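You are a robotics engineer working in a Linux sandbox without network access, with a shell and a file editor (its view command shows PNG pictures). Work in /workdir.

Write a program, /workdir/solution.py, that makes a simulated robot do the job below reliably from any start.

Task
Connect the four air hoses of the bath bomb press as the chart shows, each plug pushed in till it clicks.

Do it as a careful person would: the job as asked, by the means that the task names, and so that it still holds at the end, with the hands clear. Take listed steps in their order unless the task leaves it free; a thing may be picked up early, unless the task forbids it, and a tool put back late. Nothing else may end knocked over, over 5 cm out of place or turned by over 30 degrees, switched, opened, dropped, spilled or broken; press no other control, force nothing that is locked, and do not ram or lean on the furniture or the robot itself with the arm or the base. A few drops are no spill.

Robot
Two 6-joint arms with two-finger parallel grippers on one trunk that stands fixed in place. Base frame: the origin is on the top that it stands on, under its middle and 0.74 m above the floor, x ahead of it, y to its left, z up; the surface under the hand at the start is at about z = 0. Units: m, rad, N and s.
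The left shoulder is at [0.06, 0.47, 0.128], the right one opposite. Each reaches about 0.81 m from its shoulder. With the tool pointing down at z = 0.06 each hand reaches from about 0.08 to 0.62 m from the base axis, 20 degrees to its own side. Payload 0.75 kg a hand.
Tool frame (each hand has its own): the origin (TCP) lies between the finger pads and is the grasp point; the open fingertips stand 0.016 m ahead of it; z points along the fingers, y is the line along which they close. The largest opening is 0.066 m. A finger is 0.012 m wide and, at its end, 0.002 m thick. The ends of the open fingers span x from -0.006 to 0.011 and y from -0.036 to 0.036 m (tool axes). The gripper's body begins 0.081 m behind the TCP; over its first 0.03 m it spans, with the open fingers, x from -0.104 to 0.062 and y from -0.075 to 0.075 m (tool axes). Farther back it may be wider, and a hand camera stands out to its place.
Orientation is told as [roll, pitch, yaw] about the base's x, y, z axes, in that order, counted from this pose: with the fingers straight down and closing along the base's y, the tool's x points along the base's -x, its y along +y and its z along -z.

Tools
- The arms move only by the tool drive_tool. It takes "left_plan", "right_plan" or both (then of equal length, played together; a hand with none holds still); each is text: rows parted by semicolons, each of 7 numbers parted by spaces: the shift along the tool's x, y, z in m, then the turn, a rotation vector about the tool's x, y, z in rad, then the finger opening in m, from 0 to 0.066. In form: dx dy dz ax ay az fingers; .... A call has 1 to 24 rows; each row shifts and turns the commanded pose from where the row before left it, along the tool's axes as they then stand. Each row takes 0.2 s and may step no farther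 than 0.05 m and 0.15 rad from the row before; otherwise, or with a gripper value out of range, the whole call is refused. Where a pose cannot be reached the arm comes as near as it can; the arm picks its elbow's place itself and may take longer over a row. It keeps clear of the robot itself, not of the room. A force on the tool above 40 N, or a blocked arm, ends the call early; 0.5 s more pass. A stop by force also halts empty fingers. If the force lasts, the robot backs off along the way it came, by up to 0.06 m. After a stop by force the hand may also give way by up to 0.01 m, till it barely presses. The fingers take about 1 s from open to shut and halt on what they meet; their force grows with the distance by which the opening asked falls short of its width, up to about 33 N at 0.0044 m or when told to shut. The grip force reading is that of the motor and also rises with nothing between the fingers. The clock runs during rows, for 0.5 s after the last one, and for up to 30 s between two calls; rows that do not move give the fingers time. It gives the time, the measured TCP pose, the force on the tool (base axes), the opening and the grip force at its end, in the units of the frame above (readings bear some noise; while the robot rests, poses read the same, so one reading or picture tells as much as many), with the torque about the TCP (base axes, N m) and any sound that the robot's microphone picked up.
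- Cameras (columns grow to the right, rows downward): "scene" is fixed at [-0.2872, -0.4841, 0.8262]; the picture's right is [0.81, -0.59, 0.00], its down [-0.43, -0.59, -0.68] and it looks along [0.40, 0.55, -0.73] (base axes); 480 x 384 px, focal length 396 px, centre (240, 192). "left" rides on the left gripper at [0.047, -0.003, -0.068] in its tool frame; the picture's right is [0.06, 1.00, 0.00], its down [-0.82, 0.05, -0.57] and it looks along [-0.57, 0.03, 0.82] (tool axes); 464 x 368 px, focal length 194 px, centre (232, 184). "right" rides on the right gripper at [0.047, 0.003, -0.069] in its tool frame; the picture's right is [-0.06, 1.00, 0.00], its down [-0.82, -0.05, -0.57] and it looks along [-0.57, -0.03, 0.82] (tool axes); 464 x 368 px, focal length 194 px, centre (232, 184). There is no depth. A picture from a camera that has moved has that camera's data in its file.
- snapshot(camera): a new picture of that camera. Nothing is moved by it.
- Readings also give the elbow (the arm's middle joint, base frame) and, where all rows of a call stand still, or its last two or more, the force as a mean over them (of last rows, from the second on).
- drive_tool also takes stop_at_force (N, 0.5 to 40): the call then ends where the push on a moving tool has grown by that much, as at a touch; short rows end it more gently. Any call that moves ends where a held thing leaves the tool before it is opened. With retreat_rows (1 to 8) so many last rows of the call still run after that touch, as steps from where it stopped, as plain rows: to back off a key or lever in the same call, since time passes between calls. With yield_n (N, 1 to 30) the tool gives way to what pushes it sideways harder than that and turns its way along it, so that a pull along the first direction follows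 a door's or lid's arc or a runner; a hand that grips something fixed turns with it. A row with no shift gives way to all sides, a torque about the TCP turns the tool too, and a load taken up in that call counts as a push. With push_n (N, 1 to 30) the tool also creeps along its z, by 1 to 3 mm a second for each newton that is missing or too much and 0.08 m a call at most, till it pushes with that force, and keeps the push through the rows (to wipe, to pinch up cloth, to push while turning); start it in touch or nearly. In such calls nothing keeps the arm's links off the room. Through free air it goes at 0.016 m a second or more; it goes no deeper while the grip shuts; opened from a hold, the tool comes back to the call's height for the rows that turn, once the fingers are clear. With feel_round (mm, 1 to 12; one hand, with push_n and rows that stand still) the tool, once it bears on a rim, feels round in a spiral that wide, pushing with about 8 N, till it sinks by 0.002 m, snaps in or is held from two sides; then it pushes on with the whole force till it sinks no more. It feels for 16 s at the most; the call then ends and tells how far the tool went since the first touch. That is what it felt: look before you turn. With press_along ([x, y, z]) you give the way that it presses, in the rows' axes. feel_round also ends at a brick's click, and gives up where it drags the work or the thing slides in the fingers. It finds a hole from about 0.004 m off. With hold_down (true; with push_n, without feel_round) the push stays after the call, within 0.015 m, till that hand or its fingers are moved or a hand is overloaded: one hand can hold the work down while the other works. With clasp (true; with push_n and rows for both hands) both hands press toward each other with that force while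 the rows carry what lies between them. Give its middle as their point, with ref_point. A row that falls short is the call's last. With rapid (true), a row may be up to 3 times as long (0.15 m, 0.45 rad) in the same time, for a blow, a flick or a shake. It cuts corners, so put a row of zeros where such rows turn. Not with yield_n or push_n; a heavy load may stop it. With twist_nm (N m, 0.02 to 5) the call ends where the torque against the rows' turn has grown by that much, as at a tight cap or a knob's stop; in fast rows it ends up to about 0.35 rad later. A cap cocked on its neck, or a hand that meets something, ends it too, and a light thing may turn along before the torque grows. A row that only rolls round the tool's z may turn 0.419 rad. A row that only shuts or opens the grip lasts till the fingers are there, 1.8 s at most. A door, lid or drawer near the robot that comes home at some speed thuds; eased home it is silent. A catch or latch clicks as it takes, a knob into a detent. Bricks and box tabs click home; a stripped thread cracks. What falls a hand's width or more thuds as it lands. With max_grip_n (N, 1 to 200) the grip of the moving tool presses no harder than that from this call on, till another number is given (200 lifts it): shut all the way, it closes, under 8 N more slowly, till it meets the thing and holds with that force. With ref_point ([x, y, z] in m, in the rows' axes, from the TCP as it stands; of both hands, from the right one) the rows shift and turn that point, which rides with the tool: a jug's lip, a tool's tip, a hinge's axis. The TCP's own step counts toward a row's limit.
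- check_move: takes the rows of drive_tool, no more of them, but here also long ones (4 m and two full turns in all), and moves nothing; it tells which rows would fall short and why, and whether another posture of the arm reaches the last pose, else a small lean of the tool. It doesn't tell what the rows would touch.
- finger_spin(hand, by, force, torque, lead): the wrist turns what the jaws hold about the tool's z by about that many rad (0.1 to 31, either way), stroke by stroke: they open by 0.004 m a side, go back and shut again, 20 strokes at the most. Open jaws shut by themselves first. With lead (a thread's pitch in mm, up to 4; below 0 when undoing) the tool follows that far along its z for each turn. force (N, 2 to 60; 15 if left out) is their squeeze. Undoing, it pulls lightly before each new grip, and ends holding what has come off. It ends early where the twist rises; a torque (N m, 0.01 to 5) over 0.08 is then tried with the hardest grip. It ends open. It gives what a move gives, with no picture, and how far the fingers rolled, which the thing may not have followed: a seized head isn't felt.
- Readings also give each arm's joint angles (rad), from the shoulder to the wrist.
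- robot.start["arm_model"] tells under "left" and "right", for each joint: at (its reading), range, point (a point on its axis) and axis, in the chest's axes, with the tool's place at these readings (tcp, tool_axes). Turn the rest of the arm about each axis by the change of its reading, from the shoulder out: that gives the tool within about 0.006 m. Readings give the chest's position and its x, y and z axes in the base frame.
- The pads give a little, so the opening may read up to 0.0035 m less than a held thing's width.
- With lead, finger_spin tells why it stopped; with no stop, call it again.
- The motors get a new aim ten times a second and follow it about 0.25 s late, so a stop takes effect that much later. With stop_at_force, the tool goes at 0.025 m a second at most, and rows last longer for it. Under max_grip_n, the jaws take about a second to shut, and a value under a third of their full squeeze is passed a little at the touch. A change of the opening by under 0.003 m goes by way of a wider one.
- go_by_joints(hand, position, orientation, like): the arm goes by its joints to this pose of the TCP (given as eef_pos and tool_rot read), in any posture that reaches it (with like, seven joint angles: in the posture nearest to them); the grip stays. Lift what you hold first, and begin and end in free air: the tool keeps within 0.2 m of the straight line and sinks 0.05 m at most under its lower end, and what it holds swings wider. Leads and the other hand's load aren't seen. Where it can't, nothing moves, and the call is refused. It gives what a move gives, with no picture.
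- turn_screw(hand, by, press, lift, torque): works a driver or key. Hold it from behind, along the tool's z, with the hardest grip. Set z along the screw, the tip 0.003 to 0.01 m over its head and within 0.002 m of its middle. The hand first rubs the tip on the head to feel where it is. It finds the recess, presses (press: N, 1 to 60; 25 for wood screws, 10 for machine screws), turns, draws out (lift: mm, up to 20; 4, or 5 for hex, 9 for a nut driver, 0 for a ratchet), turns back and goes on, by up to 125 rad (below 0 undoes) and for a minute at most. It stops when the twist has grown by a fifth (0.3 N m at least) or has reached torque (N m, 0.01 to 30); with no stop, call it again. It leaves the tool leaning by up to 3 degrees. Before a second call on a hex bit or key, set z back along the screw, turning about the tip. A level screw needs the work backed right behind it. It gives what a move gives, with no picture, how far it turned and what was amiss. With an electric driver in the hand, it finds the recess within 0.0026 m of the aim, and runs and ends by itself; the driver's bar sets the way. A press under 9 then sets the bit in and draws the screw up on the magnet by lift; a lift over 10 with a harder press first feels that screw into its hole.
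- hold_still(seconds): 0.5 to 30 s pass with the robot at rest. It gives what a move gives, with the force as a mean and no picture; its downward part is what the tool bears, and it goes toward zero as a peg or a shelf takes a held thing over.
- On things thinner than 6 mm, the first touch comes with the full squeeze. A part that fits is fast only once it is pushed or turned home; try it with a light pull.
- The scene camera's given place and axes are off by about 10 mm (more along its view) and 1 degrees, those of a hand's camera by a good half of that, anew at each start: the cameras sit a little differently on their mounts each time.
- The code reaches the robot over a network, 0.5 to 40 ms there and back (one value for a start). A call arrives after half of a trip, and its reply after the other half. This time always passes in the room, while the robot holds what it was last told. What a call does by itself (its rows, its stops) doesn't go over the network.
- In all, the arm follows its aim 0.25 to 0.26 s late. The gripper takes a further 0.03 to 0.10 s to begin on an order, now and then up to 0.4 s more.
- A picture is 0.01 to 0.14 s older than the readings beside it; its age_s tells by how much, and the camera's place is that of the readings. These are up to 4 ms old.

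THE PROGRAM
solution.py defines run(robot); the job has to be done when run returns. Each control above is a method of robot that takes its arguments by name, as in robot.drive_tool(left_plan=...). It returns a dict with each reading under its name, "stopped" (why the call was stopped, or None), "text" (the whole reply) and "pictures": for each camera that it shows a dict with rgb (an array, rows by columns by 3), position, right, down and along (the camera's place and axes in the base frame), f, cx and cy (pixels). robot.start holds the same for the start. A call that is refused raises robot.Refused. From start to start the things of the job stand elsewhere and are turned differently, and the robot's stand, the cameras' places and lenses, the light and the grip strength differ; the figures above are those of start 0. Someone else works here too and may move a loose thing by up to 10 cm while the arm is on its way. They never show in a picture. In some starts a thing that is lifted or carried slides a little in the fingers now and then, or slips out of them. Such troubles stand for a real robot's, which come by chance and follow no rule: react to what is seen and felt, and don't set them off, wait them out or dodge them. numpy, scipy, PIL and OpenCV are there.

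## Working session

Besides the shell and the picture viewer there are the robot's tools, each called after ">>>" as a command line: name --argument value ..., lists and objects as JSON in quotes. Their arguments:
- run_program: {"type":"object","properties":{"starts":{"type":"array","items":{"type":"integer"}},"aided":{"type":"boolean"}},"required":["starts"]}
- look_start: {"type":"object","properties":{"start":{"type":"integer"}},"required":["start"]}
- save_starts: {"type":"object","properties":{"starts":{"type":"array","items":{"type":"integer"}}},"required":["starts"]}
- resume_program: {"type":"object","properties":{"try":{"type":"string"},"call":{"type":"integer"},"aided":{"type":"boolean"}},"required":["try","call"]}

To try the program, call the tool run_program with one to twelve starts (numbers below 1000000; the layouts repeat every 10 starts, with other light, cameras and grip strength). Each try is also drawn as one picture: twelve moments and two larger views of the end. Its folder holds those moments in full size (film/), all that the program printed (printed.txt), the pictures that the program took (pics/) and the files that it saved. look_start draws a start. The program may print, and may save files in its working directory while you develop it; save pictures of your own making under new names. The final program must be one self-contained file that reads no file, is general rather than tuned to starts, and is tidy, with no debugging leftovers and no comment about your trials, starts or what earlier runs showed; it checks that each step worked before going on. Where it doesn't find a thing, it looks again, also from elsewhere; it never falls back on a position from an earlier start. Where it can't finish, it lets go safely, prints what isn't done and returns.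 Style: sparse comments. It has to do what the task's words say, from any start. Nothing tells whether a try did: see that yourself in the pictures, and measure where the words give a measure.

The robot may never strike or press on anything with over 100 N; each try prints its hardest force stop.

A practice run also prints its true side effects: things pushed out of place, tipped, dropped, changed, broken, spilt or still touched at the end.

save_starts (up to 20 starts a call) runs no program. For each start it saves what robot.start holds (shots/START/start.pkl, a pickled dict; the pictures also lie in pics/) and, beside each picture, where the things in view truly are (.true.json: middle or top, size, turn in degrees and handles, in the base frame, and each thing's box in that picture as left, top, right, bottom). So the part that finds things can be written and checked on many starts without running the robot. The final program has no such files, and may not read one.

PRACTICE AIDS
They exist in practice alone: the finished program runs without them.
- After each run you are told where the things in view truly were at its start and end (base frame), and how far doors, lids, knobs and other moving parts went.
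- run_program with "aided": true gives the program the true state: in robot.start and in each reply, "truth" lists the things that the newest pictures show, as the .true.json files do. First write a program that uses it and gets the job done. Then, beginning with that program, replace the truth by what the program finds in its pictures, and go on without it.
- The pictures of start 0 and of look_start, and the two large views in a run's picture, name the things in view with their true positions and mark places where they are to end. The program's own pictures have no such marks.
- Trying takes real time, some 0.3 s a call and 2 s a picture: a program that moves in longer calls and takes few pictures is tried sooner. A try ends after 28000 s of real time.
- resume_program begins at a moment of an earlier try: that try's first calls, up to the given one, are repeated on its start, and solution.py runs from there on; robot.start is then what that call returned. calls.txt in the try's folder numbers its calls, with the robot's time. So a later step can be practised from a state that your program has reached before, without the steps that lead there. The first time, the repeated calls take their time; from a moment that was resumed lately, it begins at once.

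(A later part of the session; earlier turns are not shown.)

```bash
cd /workdir; sed -n 1,420p src/e_job.py
```

```text
def gripper_points():
    """Points on the half-open gripper's hull, in the tool frame."""
    edges = [((0.009, 0.019, 0.016), (0.026, 0.038, -0.05)), ((-0.001, 0.019, 0.016), (-0.026, 0.038, -0.05)),
             ((0.025, 0, -0.079), (0.025, 0.075, -0.079)), ((-0.022, 0, -0.079), (-0.022, 0.075, -0.079)),
             ((-0.104, 0.022, -0.098), (-0.117, 0.022, -0.12)), ((0.055, 0.012, -0.062), (0.062, 0.02, -0.09))]
    points = np.vstack([np.linspace(a, b, 7) for a, b in edges])
    return np.vstack([points, points * [1, -1, 1]])


GRIPPER = gripper_points()
PRESS_BOXES = (((-0.0025, -0.265, -1), (1, 0.265, 0.077)), ((0.04, -0.265, -1), (1, 0.265, 0.14)),
               ((0.05, -0.265, -1), (1, -0.115, 0.295)), ((0.15, -1, -1), (1, 1, 1)))
TILTS, PICK_OPENING = (25, 32), 0.030
TRAVEL_Z, PEEL_ZS = 0.10, (0.21, 0.18)
ARM_BASE_R, POST_R = 0.15, 0.07

Take = namedtuple("Take", "cost arm item skew tilt by_hose")


def grasp_pose(item, tilt):
    """The tool's pose round a lying plug or hose, the fingertips just off the table."""
    pose = tool_pose(item[:3, 3], np.arctan2(item[1, 0], item[0, 0]) / DEG, tilt)
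    depth = (0.0054 - 0.0057 * np.sin(tilt * DEG)) / np.cos(tilt * DEG)
    return pose @ frame(at=[-0.0035, 0, depth - 0.0165])


def take_pose(take):
    return shifted(grasp_pose(swung(take.item, take.skew), take.tilt), [0, 0, 0.0025 * take.by_hose])


def between_jaws(held):
    """A plug's pose in the tool frame once the jaws have centred it and turned it square."""
    x = unit(held[:3, 0] * [1, 0, 1])
    y = np.array([0, -np.sign(x[0]), 0])
    return frame(np.c_[x, y, np.cross(x, y)], held[:3, 3] * [1, 0, 1])


def holds_plug(arm):
    return 0.0115 < arm.gap < 0.0158


class Job:
    def __init__(self, robot):
        self.arms = [Arm(robot, hand) for hand in HANDS]
        self.press = None
        self.seated = set()
        self.lying = {colour: [] for colour in CHART}
        self.agenda, self.put_off = [], set()
        self.tried, self.snags = [], []
        self.searches = 0

    def free_ports(self, colour):
        return [k for k in CHART[colour] if k not in self.seated]

    def connected(self, but):
        return [colour for colour in CHART if colour != but and self.seated & set(CHART[colour])]

    def port_pose(self, port, held, depth):
        """The tool's pose with the held plug's tip this deep in the port."""
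        return self.press @ frame(at=PORTS[port] + [depth - TIP, 0, 0]) @ inverse(held)

    # Moving about

    def clear(self, arm, path):
        """Whether the gripper keeps off the press and the seated plugs all along the path."""
        if self.press is None:
            return True
        boxes = PRESS_BOXES + tuple((PORTS[k] - [0.045, 0.01, 0.01], PORTS[k] + 0.01) for k in self.seated)
        points = np.vstack([place(inverse(self.press) @ arm.true_pose(q), GRIPPER) for q in path])
        return not any(((points > low) & (points < high)).all(1).any() for low, high in boxes)

    def can_stand(self, arm, pose):
        """The arm's joint angles at this pose, or None if it is out of reach or has no room there."""
        if np.hypot(*pose[:2, 3]) < POST_R or np.hypot(*(pose[:3, 3] - arm.chain.points[0])[:2]) < ARM_BASE_R:
            return None
        q = arm.posture(pose)
        return q if arm.within_limits(q, 0.11) and self.clear(arm, [q]) else None

    def way_over(self, start, goal, height):
        """Poses that lead up from start, round the robot's post and down to goal."""
        up, over = (shifted(pose, [0, 0, max(height - pose[2, 3], 0)]) for pose in (start, goal))
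        line = np.linspace(up[:3, 3], over[:3, 3], 9)[1:-1]
        nearest = line[np.hypot(*line[:, :2].T).argmin()]
        via = []
        if np.hypot(*nearest[:2]) < min(0.14, np.hypot(*up[:2, 3]), np.hypot(*over[:2, 3])) - 0.01:
            via = [frame(up[:3, :3], [0.16, *nearest[1:]])]
        poses = [start, up, *via, over, goal]
        return [b for a, b in zip(poses, poses[1:]) if np.abs(a - b).max() > 1e-6] or [goal]

    def feasible(self, arm, *stops, height=TRAVEL_Z):
        poses = [p for a, b in zip((arm.tool(),) + stops, stops) for p in self.way_over(a, b, height)]
        path = arm.route(poses)
        if not path or not self.clear(arm, path):
            return False
        self.make_room(arm)
        return arm.clears_itself(path)

    def can_take(self, take, *then):
        """Whether the arm can make this grasp, with some room to spare from the robot's body, and go on."""
        grasp = take_pose(take)
        post, base = -grasp[:2, 3], take.arm.chain.points[0, :2] - grasp[:2, 3]
        inward = unit(post if np.hypot(*post) < np.hypot(*base) else base)
        return (self.can_stand(take.arm, grasp) is not None
                and self.feasible(take.arm, shifted(grasp, [*0.008 * inward, -0.007])) and self.feasible(take.arm, grasp, *then))

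    def shift(self, arm, *poses):
        path = arm.route(poses, roughly=True)
        if path is None:
            raise Stuck("out of reach")
        arm.follow(path)

    def travel(self, arm, goal, height=TRAVEL_Z):
        self.shift(arm, *self.way_over(arm.tool(), goal, height))

    def park(self, arm):
        here, home = arm.tool(), tool_pose([0.2, 0.37 * arm.side, 0.27], 0, 0)
        if distance(here, home) > 0.03:
            up = shifted(here, [0, 0, max(TRAVEL_Z - here[2, 3], 0)])
            via = frame(here[:3, :3], [np.clip(here[0, 3], 0.14, 0.2), here[1, 3], max(here[2, 3], 0.15)])
            via[1, 3] += 0.03 * arm.side * (arm.side * here[1, 3] < 0)
            arm.follow(arm.route([up, via, home], roughly=True) or [arm.posture(home)])

    def make_room(self, arm):
        self.park(self.arms[arm is self.arms[0]])

    # Looking

    def survey(self):
        """Calibrates cameras and joints on the press, and notes where the plugs lie."""
        shots = []
        for arm in self.arms:
            arm.opening = OPEN
            self.park(arm)
        for arm in self.arms:
            own = []
            self.make_room(arm)
            for x, y, z, yaw, tilt in ((0.17, 0.2, 0.2, -15, 35), (0.2, 0.22, 0.1, -20, 35), (0.19, 0.13, 0.13, -15, 45),
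                                       (0.2, 0.1, 0.1, 25, 30), (0.2, 0.02, 0.13, -20, 35), (0.14, 0, 0.14, 0, -10),
                                       (0.14, 0.18, 0.17, 0, -10)):
                self.shift(arm, tool_pose([x, y * arm.side, z], yaw * arm.side, tilt))
                own.append(arm.look())
            mount = fit_mount(own, arm.mount)
            arm.mount = arm.mount if mount is None else mount
            for shot in own:
                shot.hide_fingers()
            shots += own
        matches = [match_nuts(shot) for shot in shots]
        if not any(matches):
            raise Stuck("the press was not seen")
        self.press = calibrate(self.arms, shots, matches, press_frame(*np.median([m[2] for m in matches if m], axis=0)))
        for shot, colour in itertools.product(shots[5:7] + shots[12:14], CHART):
            self.note_plugs(shot, colour)

    def loose_plugs(self, shot, colour, near=None):
        back, eye = inverse(self.press), shot.camera()[:3, 3]
        seated = [place(self.press, PORTS[k] - [BARREL_END, 0, 0]) for k in CHART[colour] if k in self.seated]

        def where(middles):
            local = place(back, middles)
            good = (local[:, 0] < -0.004) | (np.abs(local[:, 1]) > 0.265)
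            for spot in seated:
                good &= np.linalg.norm(np.cross(unit(middles - eye), spot - eye), axis=1) > 0.014
            return good if near is None else good & (np.linalg.norm(middles - near, axis=1) < 0.02)

        return [Sighting(score, pose, shot) for score, pose in spot_plugs(shot, colour, where)]

    def note_plugs(self, shot, colour):
        """Adds the plugs in a picture to those known, keeping the likeliest."""
        def trust(plug):
            return plug.score - 0.08 * sum(distance(take.item, plug.pose) < 0.015 for take in self.tried)

        kept = []
        for plug in sorted(self.lying[colour] + self.loose_plugs(shot, colour), key=trust, reverse=True):
            if plug.score > 0.5 and all(distance(plug.pose, other.pose) > 0.013 for other in kept):
                kept.append(plug)
        self.lying[colour] = kept[:len(self.free_ports(colour))]

    def look_down(self, x, y, tilt=-5):
        """A picture of the table round this place, by whichever hand gets there more easily, or None."""
        for back in (0, 0.03, -0.03):
            goal = tool_pose([x - back, y, 0.14 + abs(back)], 0, tilt)
            for arm in sorted(self.arms, key=lambda a: np.linalg.norm(a.tool()[:2, 3] - [x, y]) - a.side * y):
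                if arm.side * y > -0.04 and self.feasible(arm, goal):
                    arm.opening = OPEN
                    self.travel(arm, goal)
                    return arm.look()
        return None

    def find(self, colour):
        """Looks down at the table, first where the colour was last seen, till its loose plugs show."""
        hints = [plug.pose[:3, 3] for plug in self.lying[colour]]
        x, y, _ = np.mean(hints or place(self.press, PORTS[self.free_ports(colour)] - [0.12, 0, 0]), axis=0)
        y += (0, 0.07, -0.07)[self.searches % 3]
        self.searches += 1
        self.lying[colour] = []
        views = [(a, b, tilt) for a, tilt in ((0.19, -5), (0.14, -22)) for b in np.arange(-0.3, 0.31, 0.15)]
        views.sort(key=lambda view: np.hypot(view[0] + 0.004 * view[2] - x, view[1] - y))
        views.insert(0, (np.clip(x + 0.01, 0.13, 0.19), np.clip(y, -0.3, 0.3), -5 if x > 0.085 else -18))
        for count, view in enumerate(views):
            shot = self.look_down(*view)
            if shot:
                self.note_plugs(shot, colour)
            sure = [plug for plug in self.lying[colour] if plug.score > (0.82 if count < 3 else 0.7)]
            if len(sure) == len(self.free_ports(colour)):
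                break
        return self.lying[colour]

    def see_hose(self, colour, plug):
        """The pieces of a plug's hose; takes another look if much of it does not show."""
        pieces = trace_hose([plug.shot], colour, plug.pose)
        if len(pieces) < 18:
            x, y, _ = place(pieces[-1].pose if pieces else plug.pose, [-0.04, 0, 0])
            shot = self.look_down(np.clip(x + 0.03, 0.13, self.press[0, 3] - 0.06), np.clip(y, -0.3, 0.3))
            pieces = max(pieces, trace_hose([plug.shot, shot or plug.shot], colour, plug.pose), key=len)
        return pieces

    def see_held(self, arm, shot, colour, held):
        """The held plug's pose in the tool frame, from a picture."""
        if not holds_plug(arm):
            raise Stuck("the plug has left the fingers")
        pose, share = fit_plug([(shot, arm.mount)], colour, held, [0.002, 0.0004, 0.0015, 0.1, 0.02], in_hand=True)
        for slide, sink, tip in itertools.product((-0.007, 0, 0.007), (-0.003, 0.003), (-0.25, 0, 0.25)) if share < 0.8 else ():
            other, better = fit_plug([(shot, arm.mount)], colour, held, [0.006, 0.0004, 0.003, 0.2, 0.02],
                                     start=held @ nudge([slide, 0, sink, 0, tip, 0]), in_hand=True)
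            if better > share + 0.05:
                pose, share = other, better
        return pose

    def see_port(self, shot, port):
        """How far one port's nut lies from where it is expected, or None if it does not show."""
        camera = inverse(self.press) @ shot.camera()
        x = np.zeros(3)
        for reach in (6, 3, 2):
            index, seen, normals, facing = press_edges(shot, shifted(camera, -x), reach)
            own = EDGE_PORT[index] == port
            edges = index[own], seen[own], normals[own], facing
            if own.sum() < 6:
                return None
            x = robust_fit(lambda v: edge_misses(shot, shifted(camera, -v), edges) / 0.5, x, [0.001, 0.003, 0.002], scale=reach)
        return self.press[:3, :3] @ x

    # Choosing

    def hoses_across(self, colour, plugs, pieces):
        """The loose hoses that lie across these plugs' way to their ports."""
        mouths = place(self.press, PORTS[self.free_ports(colour)] * [1, 1, 0] + [-0.04, 0, HOSE_R])
        ways = np.vstack([np.linspace(plug.pose[:3, 3], mouth, 80) for plug in plugs for mouth in mouths])
        shots = {sighting.shot for sighting in plugs + pieces}
        return [other for other in CHART if other not in (colour, *self.connected(colour))
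                and any(lain_on(shot, np.eye(4), ways, [other]) for shot in shots)]

    def wait_for(self, colour, pieces, others):
        """Puts a hose off, once, till one of the others that lies on it is done; else the two would twine."""
        for other in reversed(others):
            if not {colour, other} & self.put_off and any(lain_on(p.shot, p.pose, HOSE_TOP, [other]) for p in pieces):
                self.put_off.add(colour)
                self.agenda.sort(key=lambda task: task != other)
                return True
        return False

    def pinned(self, colour, plug, pieces):
        """Index of the last piece of hose that a connected hose pins down on the plug's way to a port, or None."""
        others, back = self.connected(colour), inverse(self.press)
        farthest = np.argmax([0] + [distance(piece.pose, plug.pose) for piece in pieces])
        span = [(back @ plug.pose)[1, 3], *PORTS[self.free_ports(colour), 1]]
        under = [k for k, piece in enumerate(pieces[:farthest]) if lain_on(piece.shot, piece.pose, HOSE_TOP, others)
                 and (k < 2 or min(span) < (back @ piece.pose)[1, 3] < max(span))]
        if lain_on(plug.shot, plug.pose, PLUG_TOP, others) or any(distance(plug.pose, snag) < 0.03 for snag in self.snags):
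            under.append(0)
        return max(under, default=None)

    def grudge(self, arm, item, skew):
        """Cost of trying again what has been tried at this place."""
        return sum(1.5 + (t.arm is arm) + (t.skew == skew) for t in self.tried if distance(t.item, item) < 0.015)

    def routes_to_port(self, colour, plug, skews):
        """Ways to take a plug lying like this straight to a port: (take, port, seat)."""
        for arm, skew, tilt in itertools.product(self.arms, skews, TILTS):
            grasp = grasp_pose(swung(plug, skew), tilt)
            q0 = self.can_stand(arm, grasp)
            for port in self.free_ports(colour) if q0 is not None else ():
                seat = self.port_pose(port, between_jaws(inverse(grasp) @ plug), HOME_DEPTH)
                q1 = self.can_stand(arm, seat)
                if q1 is not None:
                    out = seat[:2, 3] - arm.chain.points[0, :2]
                    reach, lever = np.linalg.norm(out), abs(out[1])
                    cost = (skew / 20) ** 2 + 0.8 * abs(q1[5] - q0[5]) + 4 * reach + 30 * max(lever - 0.46, 0)
                    cost += 0.8 * (tilt != TILTS[PORT_NAMES[port].startswith("ram")])
                    yield Take(cost, arm, plug, skew, tilt, False), port, seat

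    def choose(self, colour, plugs, pins, patience):
        """The best (take, port) that can be carried out with no more trouble than this, or None."""
        each = [list(self.routes_to_port(colour, plug.pose, (0, -10, 10, -20, 20, -30, 30))) for plug in plugs]
        ranked = []
        for k, plug in enumerate(plugs):
            for take, port, seat in each[k]:
                trouble = 8 * finger_room(plug.shot, plug.pose, BARREL_R, take.skew)[0]
                trouble += self.grudge(take.arm, plug.pose, take.skew)
                cost = take.cost + trouble + 6 * (pins[k] is not None)
                if len(plugs) == 2:
                    on_left = place(inverse(plug.pose), plugs[1 - k].pose[:3, 3])[1] < 0
                    cost += 2.5 * on_left + 2.5 * (on_left != (port == CHART[colour][0]))
                    cost += 4 * all(other[1] == port for other in each[1 - k])
                if trouble < patience:
                    ranked.append((cost, take, port, seat))
        for _, take, port, seat in sorted(ranked, key=lambda option: option[0]):
            if self.can_take(take, shifted(seat, -0.05 * self.press[:3, 0])):
                return take, port
        return None

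    def hose_takes(self, colour, pieces):
        """Ways to get hold of these pieces of hose, away from any other hose that lies on them."""
        others = [other for other in CHART if other != colour]
        crossed = [piece.pose for piece in pieces if lain_on(piece.shot, piece.pose, HOSE_TOP, others)]
        for _, item, shot in pieces:
            cost = 8 * finger_room(shot, item, HOSE_R, 0)[0] + 4 * any(distance(item, c) < 0.025 for c in crossed)
            for arm, flip, tilt in itertools.product(self.arms, (0, 180), (0, 20)):
                yield Take(cost + tilt / 40 + self.grudge(arm, item, flip), arm, item, flip, tilt, True)

    def all_takes(self, colour, plug):
        """Every way to get hold of a plug, by its barrel or by its hose."""
        for skew in (0, -15, 15, -30, 30):
            cost = 8 * finger_room(plug.shot, plug.pose, BARREL_R, skew)[0] + (skew / 20) ** 2
            for arm, flip, tilt in itertools.product(self.arms, (0, 180), (25, 5)):
                extra = flip / 180 + (25 - tilt) / 20 + self.grudge(arm, plug.pose, skew + flip)
                yield Take(cost + extra, arm, plug.pose, skew + flip, tilt, False)
        for take in self.hose_takes(colour, trace_hose([plug.shot], colour, plug.pose)):
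            if distance(take.item, plug.pose) > 0.038:
                yield take._replace(cost=take.cost + 1 + 25 * distance(take.item, plug.pose))

    def free_spots(self, colour, shot, plug):
        """Clear places on the table for this plug, near its port, best first."""
        patch = np.array(list(itertools.product(np.arange(-0.028, 0.029, 0.004), np.arange(-0.02, 0.021, 0.004), [0])))
        ports, spots = place(self.press, PORTS[self.free_ports(colour)]), []
        for x, y, yaw in itertools.product(np.arange(-0.22, -0.07, 0.035), np.arange(-0.36, 0.33, 0.04), range(-180, 180, 30)):
            spot = swung(self.press @ frame(at=[x, y, BARREL_R]), yaw)
            cost = 20 * shot.values(shot.clutter, place(spot, patch), 0.15).mean() + abs(yaw) / 150
            cost += 3 * np.linalg.norm(ports - spot[:3, 3], axis=1).min() + 10 * distance(spot, plug)
            cost += np.linalg.norm(difference(spot, plug)[3:])
            roomy = min(np.linalg.norm(spot[:2, 3] - arm.chain.points[0, :2]) for arm in self.arms) > ARM_BASE_R + 0.04
            if roomy and spot[0, 3] > 0.09 and np.hypot(*spot[:2, 3]) > 0.145 and distance(spot, plug) > 0.05:
                spots.append((cost, spot))
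        return [spot for _, spot in sorted(spots, key=lambda s: s[0])]

    # Handling

    def pick_plug(self, colour, take):
        """Takes a plug from the table; gives its pose in the tool frame, or None."""
        arm = take.arm
        shot = arm.look()
        seen = [p.pose for p in self.loose_plugs(shot, colour, take.item[:3, 3]) if p.pose[:3, 0] @ take.item[:3, 0] > 0.85]
        if not seen:
            return None
        guess, spread = min(seen, key=lambda pose: distance(pose, take.item)), [0.004, 0.004, 0.0015, 0.06, 0.15]
        views = [(shot, shot.camera())]
        plug, share = fit_plug(views, colour, guess, spread)
        skew = (take.skew + difference(take.item, plug)[5] / DEG).round()
        _, middle, opening = finger_room(shot, plug, BARREL_R, skew)
        for height in (0.022, 0.008):
            if share < 0.4:
                return None
            arm.creep(shifted(grasp_pose(plug @ middle, take.tilt), [0, 0, height]), 2 + (opening < 0.027), 0.002)
            shot = arm.look()
            views.append((shot, shot.camera()))
            plug, share = fit_plug(views, colour, guess, spread, start=plug)
            if abs(opening - arm.opening) > 0.003:
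                arm.grip(opening)
        if not arm.creep(grasp_pose(plug @ middle, take.tilt), 2, 0.004):
            return None
        held = between_jaws(inverse(arm.tool()) @ plug)
        arm.grip(0)
        return held if holds_plug(arm) else None

    def pick_hose(self, colour, take):
        """Takes a hose that lies on the table or a little above it; gives its pose in the tool frame, or None."""
        arm, piece = take.arm, take.item
        for aside in (0.024, 0.009):
            shot = arm.look()
            score, piece, _ = settle_on_hose(shot, paint_share(shot, colour), piece, aside)
            grasp = take_pose(take._replace(item=piece))
            if score < 0.5 or self.can_stand(arm, grasp) is None:
                return None
            arm.creep(shifted(grasp, [0, 0, 0.04]), 2, 0.002)
        _, middle, opening = finger_room(shot, piece, HOSE_R, take.skew)
        grasp = take_pose(take._replace(item=piece @ middle, skew=0))
        arm.grip(opening)
        arm.creep(shifted(grasp, [0, 0, 0.016]), 3, 0.0015)
        arm.touch_down(grasp)
        held = inverse(arm.tool()) @ piece
        arm.grip(0)
        return held if 0.0005 < arm.gap < 0.004 else None

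    def pick(self, colour, take):
        self.tried.append(take)
        take.arm.opening = PICK_OPENING
        self.travel(take.arm, shifted(take_pose(take), [0, 0, 0.05]))
        return (self.pick_hose if take.by_hose else self.pick_plug)(colour, take)

    def set_down(self, arm, pose):
        self.travel(arm, shifted(pose, [0, 0, 0.015]))
        arm.creep(shifted(pose, [0, 0, 0.003]))

    def let_go(self, arm):
        if arm.opening == 0:
            arm.grip(0.026)
        self.shift(arm, shifted(arm.tool(), [0, 0, 0.015]) @ frame(at=[0, 0, -0.04]))

    def lay_aside(self, colour, plugs):
        """Moves a plug that can't go straight to a port to where it can; False if there is no way."""
        ports = place(self.press, PORTS[self.free_ports(colour)])
        shot = self.look_down(0.15, np.clip((ports[:, 1].mean() + plugs[0].pose[1, 3]) / 2, -0.25, 0.25))
        takes = sorted(((take, plug.pose) for plug in plugs for take in self.all_takes(colour, plug)), key=lambda t: t[0].cost)
        for take, plug in itertools.islice((t for t in takes if self.can_take(t[0])), 8):
            arm, grasp = take.arm, take_pose(take)
            hold = inverse(axis_frame([*plug[:2, 3], BARREL_R], plug[:3, 0] * [1, 1, 0])) @ grasp
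            hold = hold if take.by_hose else inverse(between_jaws(inverse(grasp) @ plug))
            spots = (spot for spot in self.free_spots(colour, shot or plugs[0].shot, plug)
                     if self.can_stand(arm, spot @ hold) is not None and any(self.routes_to_port(colour, spot, [0])))
```

```bash
cd /workdir; sed -n 420,640p src/e_job.py; cat dev/hooks.py dev/t.py dev/mk.sh
```

```text
                     if self.can_stand(arm, spot @ hold) is not None and any(self.routes_to_port(colour, spot, [0])))
            for spot in itertools.islice(spots, 4):
                if self.feasible(arm, grasp, spot @ hold):
                    if self.pick(colour, take) is not None:
                        self.set_down(arm, spot @ hold)
                        self.lying[colour] = [Sighting(0, spot, None)]
                    self.let_go(arm)
                    return True
        return False

    def drags(self, colour, pieces, pin):
        """Ways to draw a plug past the pinned piece of its hose: (cost, take, the tool's pose at the end)."""
        pivot, shots = pieces[pin].pose[:3, 3], {piece.shot for piece in pieces}
        anchors = place(self.press, PORTS[[k for k in CHART[colour] if k in self.seated]])
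        for take in self.hose_takes(colour, pieces[pin:]):
            length = 0.034 + 0.01 * [piece.pose is take.item for piece in pieces].index(True)
            out = take.item[:3, 3] - pivot
            for angle, past in itertools.product((0, -25, 25, -50, 50), (0.08, 0.05)):
                end = pivot + turn([0, 0, angle * DEG]) @ unit(out) * (length + past)
                slack = (np.linalg.norm(anchors - end, axis=1) < HOSE_LENGTH[colour] - length).all()
                if slack and end[0] > 0.08 and np.linalg.norm(out) > 0.028:
                    line = np.linspace(take.item[:3, 3], end, 50)
                    cost = take.cost + abs(angle) / 40 - 30 * past - 10 * np.linalg.norm(out) - 4 * take.arm.side * end[1]
                    cost += 2.5 * any(lain_on(shot, np.eye(4), line, self.connected(colour)) for shot in shots)
                    yield cost, take, shifted(take_pose(take), end - line[0])

    def draw_out(self, colour, pieces, pin):
        """Drags a plug by its hose from under the connected hoses, or just elsewhere; False if there is no way."""
        drags = sorted(self.drags(colour, pieces, pin) if pieces else (), key=lambda drag: drag[0])
        drags = ((take, end) for _, take, end in drags
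                 if all(self.can_stand(take.arm, pose) is not None for pose in (take_pose(take), end)))
        for take, end in itertools.islice(drags, 30):
            if self.can_take(take, end):
                if self.pick(colour, take) is not None:
                    self.set_down(take.arm, end)
                    pivot = pieces[pin].pose
                    self.lying[colour] = [Sighting(0, shifted(pivot, 0.07 * unit(end[:3, 3] - pivot[:3, 3])), None)]
                self.let_go(take.arm)
                return True
        return False

    def line_up(self, arm, colour, port, held):
        """Looks at plug and port; gives the plug's pose in the tool frame and how far the port lies off."""
        for back, low in ((0.02, 0.002), (0.03, 0.012), (0.04, -0.01)):
            arm.creep(shifted(self.port_pose(port, held, -back), [0, 0, -low]), 2, 0.002)
            shot = arm.look()
            held, error = self.see_held(arm, shot, colour, held), self.see_port(shot, port)
            if error is not None:
                return held, error
        raise Stuck("the port was not seen")

    def tipped_clear(self, arm, port, held):
        """The held plug's pose, leant a little about its tip if the gripper would else touch the press."""
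        for lean in (0, 4, 8):
            leant = held @ nudge([TIP, 0, 0, 0, lean * DEG, 0]) @ frame(at=[-TIP, 0, 0])
            q = arm.joints_for(self.port_pose(port, leant, HOME_DEPTH), arm.q)
            if q is not None and self.clear(arm, [q]):
                return leant
        raise Stuck("the plug sits badly in the fingers")

    def insert(self, arm, colour, port, held):
        """Lines the held plug up with the port and pushes it home; True once it has clicked."""
        for aside in (0, 0.0015, -0.0015):
            held, error = self.line_up(arm, colour, port, held)
            mouth = shifted(self.port_pose(port, self.tipped_clear(arm, port, held), 0), error + [0, 0, aside])
            arm.creep(shifted(mouth, -0.011 * self.press[:3, 0]))
            arm.creep(shifted(mouth, -0.003 * self.press[:3, 0]), 5, 0.0013)
            if self.push_home(arm, mouth):
                return True
            self.back_out(arm, port, held)
        return False

    def back_out(self, arm, port, held):
        for depth in (-0.004, -0.03):
            arm.creep(self.port_pose(port, held, depth), 2, 0.006)

    def push_home(self, arm, mouth):
        """Raises the push step by step, keeping the hand on the port's axis, till the click."""
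        axis, clicks = self.press[:3, 0], arm.clicks
        with suppress(Stuck):
            arm.creep(shifted(mouth, 0.002 * axis))
            push, last = 0, (arm.tool()[:3, 3] - mouth[:3, 3]) @ axis
            while arm.clicks == clicks and push < 36 and -arm.force @ axis < 33:
                miss = difference(mouth, arm.tool())
                depth = -miss[:3] @ axis
                if push >= 9 and depth < 0.0025 or depth > 0.018 or not holds_plug(arm):
                    break
                miss[:3] += axis * (2 * depth - last)
                # The arm halts as blocked once a joint gives way much more, so the last step is a larger one.
                more = 2.25 if np.abs(arm.aim - arm.q).max() < 0.108 else 5.5
                arm.bear(miss * [1, 1, 1, 0.7, 0.7, 0.7], more * axis)
                push, last = push + more, depth
        arm.send([arm.q])
        if arm.clicks == clicks:
            return False
        home = arm.tool()
        arm.bear(np.zeros(6), -9 * axis)
        fast = (home[:3, 3] - arm.tool()[:3, 3]) @ axis < 0.006
        arm.send([arm.q])
        return fast

    def deliver(self, colour, arm, port, held, rest, heights=()):
        """Plugs in what the hand holds; if that fails, lays it down with the tool at the pose rest."""
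        try:
            front = self.port_pose(port, held, -0.04)
            self.travel(arm, front, next((z for z in heights if self.feasible(arm, front, height=z)), TRAVEL_Z))
            if self.insert(arm, colour, port, held):
                self.seated.add(port)
                print(f"{colour} plug clicked into {PORT_NAMES[port]}")
        except Stuck as trouble:
            print(f"{colour} plug for {PORT_NAMES[port]}: {trouble}")
            self.snags += [rest] * isinstance(trouble, Caught)
        if port not in self.seated and holds_plug(arm):
            if distance(arm.tool(), self.port_pose(port, held, 0)) < 0.02:
                self.back_out(arm, port, held)
            self.set_down(arm, rest)
        self.let_go(arm)

    def check_port(self, colour, port):
        """Looks whether the port holds its plug; one that is not home is drawn out and plugged in anew."""
        seat = self.press @ frame(at=PORTS[port] - [BARREL_END, 0, 0])
        shot = self.look_down(seat[0, 3] - 0.11, seat[1, 3])
        if shot is None:
            return
        barrel = place(seat, list(itertools.product((-0.004, 0, 0.004, 0.008), (-0.004, 0, 0.004), [0.003])))
        if shot.values(paint_share(shot, colour), barrel, 1).mean() < 0.65:
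            return self.seated.discard(port)
        plug, _ = max((fit_plug([(shot, shot.camera())], colour, seat, [0.005, 0.0015, 0.001, 0.03, 0.03],
                                start=seat @ frame(at=[-out, 0, 0])) for out in (0, 0.006)), key=lambda fit: fit[1])
        if port in self.seated and distance(plug, seat) < 0.005:
            return
        self.seated.discard(port)
        grasp, arm = grasp_pose(plug, TILTS[1]), self.arms[int(seat[1, 3] < 0)]
        if self.feasible(arm, grasp):
            arm.opening = PICK_OPENING
            self.travel(arm, shifted(grasp, [0, 0, 0.02]))
            arm.creep(grasp, 3, 0.0015)
            held = between_jaws(inverse(arm.tool()) @ plug)
            arm.grip(0)
            self.back_out(arm, port, held)
            self.deliver(colour, arm, port, held, shifted(grasp, [-0.09, 0, BARREL_R - PORTS[port, 2]]))

    def connect(self, colour):
        """One attempt at one plug of this colour."""
        plugs = self.find(colour)
        if not plugs:
            self.agenda = [other for other in self.agenda if other != colour]
            raise Stuck("no loose plug was seen")
        hoses = [self.see_hose(colour, plug) for plug in plugs]
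        across = self.hoses_across(colour, plugs, sum(hoses, []))
        if self.wait_for(colour, sum(hoses, []), across):
            return
        pins = [self.pinned(colour, plug, hose) for plug, hose in zip(plugs, hoses)]
        if self.searches % 5 and any(pin is not None and self.draw_out(colour, hose, pin) for hose, pin in zip(hoses, pins)):
            return
        choice = self.choose(colour, plugs, pins, 5.5)
        if choice is None and (self.lay_aside(colour, plugs) or any(self.draw_out(colour, hose, 0) for hose in hoses)):
            return
        choice = choice or self.choose(colour, plugs, pins, np.inf)
        if choice is None:
            raise Stuck("no plug is within reach")
        take, port = choice
        held = self.pick(colour, take)
        if held is None:
            return self.let_go(take.arm)
        # Lifted high, a loose hose comes off its neighbours instead of sliding under them.
        heights = PEEL_ZS if across and len(plugs) == 2 else ()
        self.attempt(self.deliver, colour, take.arm, port, held, take_pose(take), heights)
        if port not in self.seated:
            self.check_port(colour, port)
        if port in self.seated:
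            self.lying[colour], self.searches = [plug for plug in plugs if plug.pose is not take.item], 0

    def attempt(self, step, *arguments):
        """Runs a step; if it gets stuck, says why and frees the hands."""
        try:
            step(*arguments)
        except Stuck as trouble:
            print(*arguments[:1], "stuck:", trouble)
            for arm in self.arms:
                with suppress(Stuck):
                    low = frame(arm.tool()[:3, :3], [*arm.tool()[:2, 3], 0.025])
                    if arm.opening == 0 and arm.gap > 0.0005 and (inverse(self.press) @ low)[0, 3] < -0.05:
                        self.shift(arm, low)
                with suppress(Stuck):
                    if arm.opening == 0 or arm.tool()[2, 3] < TRAVEL_Z - 0.02:
                        self.let_go(arm)

    def work(self):
        """Connects hose after hose, looks all ports over, and goes back to what is missing."""
        for _ in range(3):
            self.agenda = [colour for colour in CHART for _ in range(8)]
            while self.agenda:
                colour = self.agenda.pop(0)
                if self.free_ports(colour):
                    self.attempt(self.connect, colour)
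            for colour, port in sorted(((c, k) for c in CHART for k in CHART[c]), key=lambda pair: pair[1]):
                self.attempt(self.check_port, colour, port)
            if len(self.seated) == len(PORTS):
                return


def run(robot):
    job = Job(robot)
    for _ in range(2):
        if job.press is None:
            job.attempt(job.survey)
    if job.press is not None:
        job.work()
    for arm in job.arms:
        job.attempt(lambda: job.park(arm))
    missing = [f"{colour} plug in {PORT_NAMES[port]}" for colour in CHART for port in job.free_ports(colour)]
    print("Not done: " + ", ".join(missing) if missing else "All four hoses are connected.")

import pickle,traceback,time
LOGF=open('log.txt','w'); SH=[]; DATA=[]; G={'truth':[],'t':0,'n':0}
np.set_printoptions(precision=1,suppress=True,linewidth=200)
def log(*a): print('%d'%G['n'],*a,file=LOGF,flush=True)
def e6(a,b): return difference(a,b)*[1e3,1e3,1e3,57.3,57.3,57.3]
def pp(p): return None if p is None else '(%.1f %.1f %.1f y%.0f p%.1f)'%(*p[:3,3]*1e3,np.arctan2(p[1,0],p[0,0])/DEG,np.arcsin(p[2,0])/DEG)
def ph(p): return None if p is None else '(x%.1f y%.1f z%.1f tilt%.1f yaw%.1f)'%(*p[:3,3]*1e3,np.arcsin(p[2,0])/DEG,np.arcsin(p[1,0])/DEG)
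def tr(c): return [(*[int(round(v*1e3)) for v in t['centre']],int((t['yaw']+270)%360-180),t['tilt']) for t in G['truth'] if t['name']==c+' hose plug']
class Spy:
    def __init__(s,r): s.r=r;s.start=r.start;s.Refused=r.Refused
    def __getattr__(s,n):
        def f(**k):
            r=getattr(s.r,n)(**k);G['n']+=1
            if n=='snapshot' and 'truth' in r: G['truth']=r['truth']
            if k.get('stop_at_force'): log('    guarded %.0f'%k['stop_at_force'],r['t'],[r[h+'_contact_force'] for h in HANDS if h+'_plan' in k])
            if r.get('heard'): log('HEARD',r['heard'])
            if r.get('stopped'): log('STOPPED',r['stopped'])
            for h in HANDS:
                if r.get(h+' hand would fall short'): log('  short',h,r[h+' hand would fall short'][-130:])
            return r
        return f
def wrap(cls,name,after=None,before=None):
    f=getattr(cls,name) if cls else globals()[name]
    def g(*a,**k):
        if before: before(*a,**k)
        r=f(*a,**k)
        if after: after(r,*a,**k)
        return r
    setattr(cls,name,g) if cls else globals().__setitem__(name,g)
def kept(s,arm):
    J=G['job'];SH.append(dict(tag='%d %s'%(G['n'],traceback.extract_stack()[-3].name[:9]),rgb=s.rgb.astype(np.float16),q=s.q,hand=arm.hand,cam=s.camera(),tool=s.tool(),mount=arm.mount,gap=s.gap,P=J.press,focal=s.focal,centre=s.centre,truth=G['truth'],colour=G.get('colour'),seated=set(J.seated)));s.rec=SH[-1];s.idx=len(SH)-1
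wrap(Arm,'look',kept)
def fitted(r,views,colour,guess,*a,in_hand=False,**k):
    s=views[-1][0];s.rec['plug']=s.tool()@r[0] if in_hand else r[0];s.rec['guess']=guess;s.rec['in_hand']=in_hand
    if k.get('start') is None or not in_hand: log('  fit #%d'%s.idx,ph(r[0])+' from '+ph(guess)+' '+pp(s.rec['plug']) if in_hand else pp(r[0]),'%.2f'%r[1],tr(colour))
wrap(None,'fit_plug',fitted)
wrap(Job,'__init__',lambda r,s,*a:G.update(job=s))
wrap(Job,'survey',lambda r,s:log('press',pp(s.press),[a.offsets[:6]/DEG for a in s.arms],[a.offsets[6:9]*1e3 for a in s.arms],{c:['%.2f'%x+pp(p) for x,p,_ in v] for c,v in s.lying.items()}))
wrap(Job,'find',lambda r,s,c:log('find #%d'%(len(SH)-1),c,['%.2f'%x+pp(p) for x,p,_ in s.lying[c]],tr(c)),lambda s,c:G.update(colour=c))
wrap(Job,'choose',lambda r,s,*a:log('choose',r and (r[0].arm.hand,pp(r[0].item),r[0].skew,r[1])))
wrap(Job,'pick',lambda r,s,c,t:log('pick',ph(r),t.arm.gap,t.arm.force),lambda s,c,t:log('take',t.arm.hand,pp(t.item),t.skew,t.tilt,'hose' if t.by_hose else 'plug','%.1f'%t.cost))
def roomed(r,shot,*a):
    if traceback.extract_stack()[-3].name.startswith('pick'): log('  room %.2f'%r[0],r[1][:2,3]*1e3,'%.1f'%(r[2]*1e3))
wrap(None,'finger_room',roomed)
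wrap(Job,'set_down',lambda r,s,arm,p:log('set down',pp(p@frame(np.diag([-1,1,-1]))),arm.gap))
wrap(Job,'check_port',lambda r,s,c,k:log('checked',k,k in s.seated),lambda s,c,k:G.update(colour=c))
wrap(Job,'wait_for',lambda r,s,*a:r and log('ABOVE',s.agenda[0]))
wrap(Job,'travel',None,lambda s,a,g,h=.1:h>.1 and log('ABOVE high',h))
wrap(Job,'lay_aside',None,lambda *a:log('LAY ASIDE'))
wrap(Job,'draw_out',lambda r,*a:log('drawn',r),lambda *a:log('DRAW OUT'))
wrap(Job,'pinned',lambda r,s,c,p,ps:log('  pinned',r,len(ps),pp(p.pose)))
wrap(Job,'tipped_clear',lambda r,s,a,p,h:log('  held',ph(h),'LEANT %.0f'%(np.linalg.norm(difference(r,h)[3:])/DEG) if np.abs(r-h).max()>1e-4 else ''))
def settled(r,shot,paint,guess,aside):
    if aside>.004: log('  hose #%d %.2f'%(shot.idx,r[0]),pp(r[1]))
wrap(None,'settle_on_hose',settled)
wrap(Job,'see_port',lambda r,s,*a:log('  port',None if r is None else r*1e3))
wrap(Job,'insert',lambda r,s,*a:log('insert',r))
def pushing(s,arm,mouth): G['mouth']=mouth;log('  at mouth',e6(arm.tool(),mouth))
wrap(Job,'push_home',lambda r,*a:log('  pushed',r),pushing)
wrap(Arm,'bear',lambda r,s,m,f:log('    bear',e6(s.tool(),G.get('mouth',s.tool())),s.force))
wrap(Arm,'send',lambda r,s,aims,**k:DATA.append((s.hand,traceback.extract_stack()[-3].name,s.aim.copy(),s.q.copy(),s.force)))
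wrap(Arm,'creep',lambda r,s,p,*a:log('    creep',e6(s.tool(),p),s.force))
_print=print
_run=run
def run(robot):
    global print
    def print(*a,**k):
        if k: return _print(*a,**k)
        log('PRINT',*a)
    t0=time.process_time()
    try: _run(Spy(robot))
    except Exception: log(traceback.format_exc());_print('CRASH')
    finally:
        pickle.dump(SH,open('shots.pkl','wb'));pickle.dump(DATA,open('data.pkl','wb'));_print('seated',len(G['job'].seated),'cpu %.0f'%(time.process_time()-t0))
exec(open('/workdir/dev/fake.py').read())
def reshot(d):
    s=Shot.__new__(Shot);s.rgb=d['rgb'].astype(np.float32);s.grey=s.rgb.mean(2);s.size=np.array(s.grey.shape[::-1]);s.focal=d['focal'];s.centre=d['centre'];s.gap=d['gap']
    class A: mount=d['mount']
    s.arm=A;s.camera=lambda:d['cam'];s.tool=lambda:d['tool'];s.clutter=clutter(s);s.hide_fingers();return s
cd /workdir; cat src/*.py dev/hooks.py > solution.py; python3 -m pyflakes solution.py 2>/dev/null; python3 -c "import ast;ast.parse(open(\"solution.py\").read())"
```

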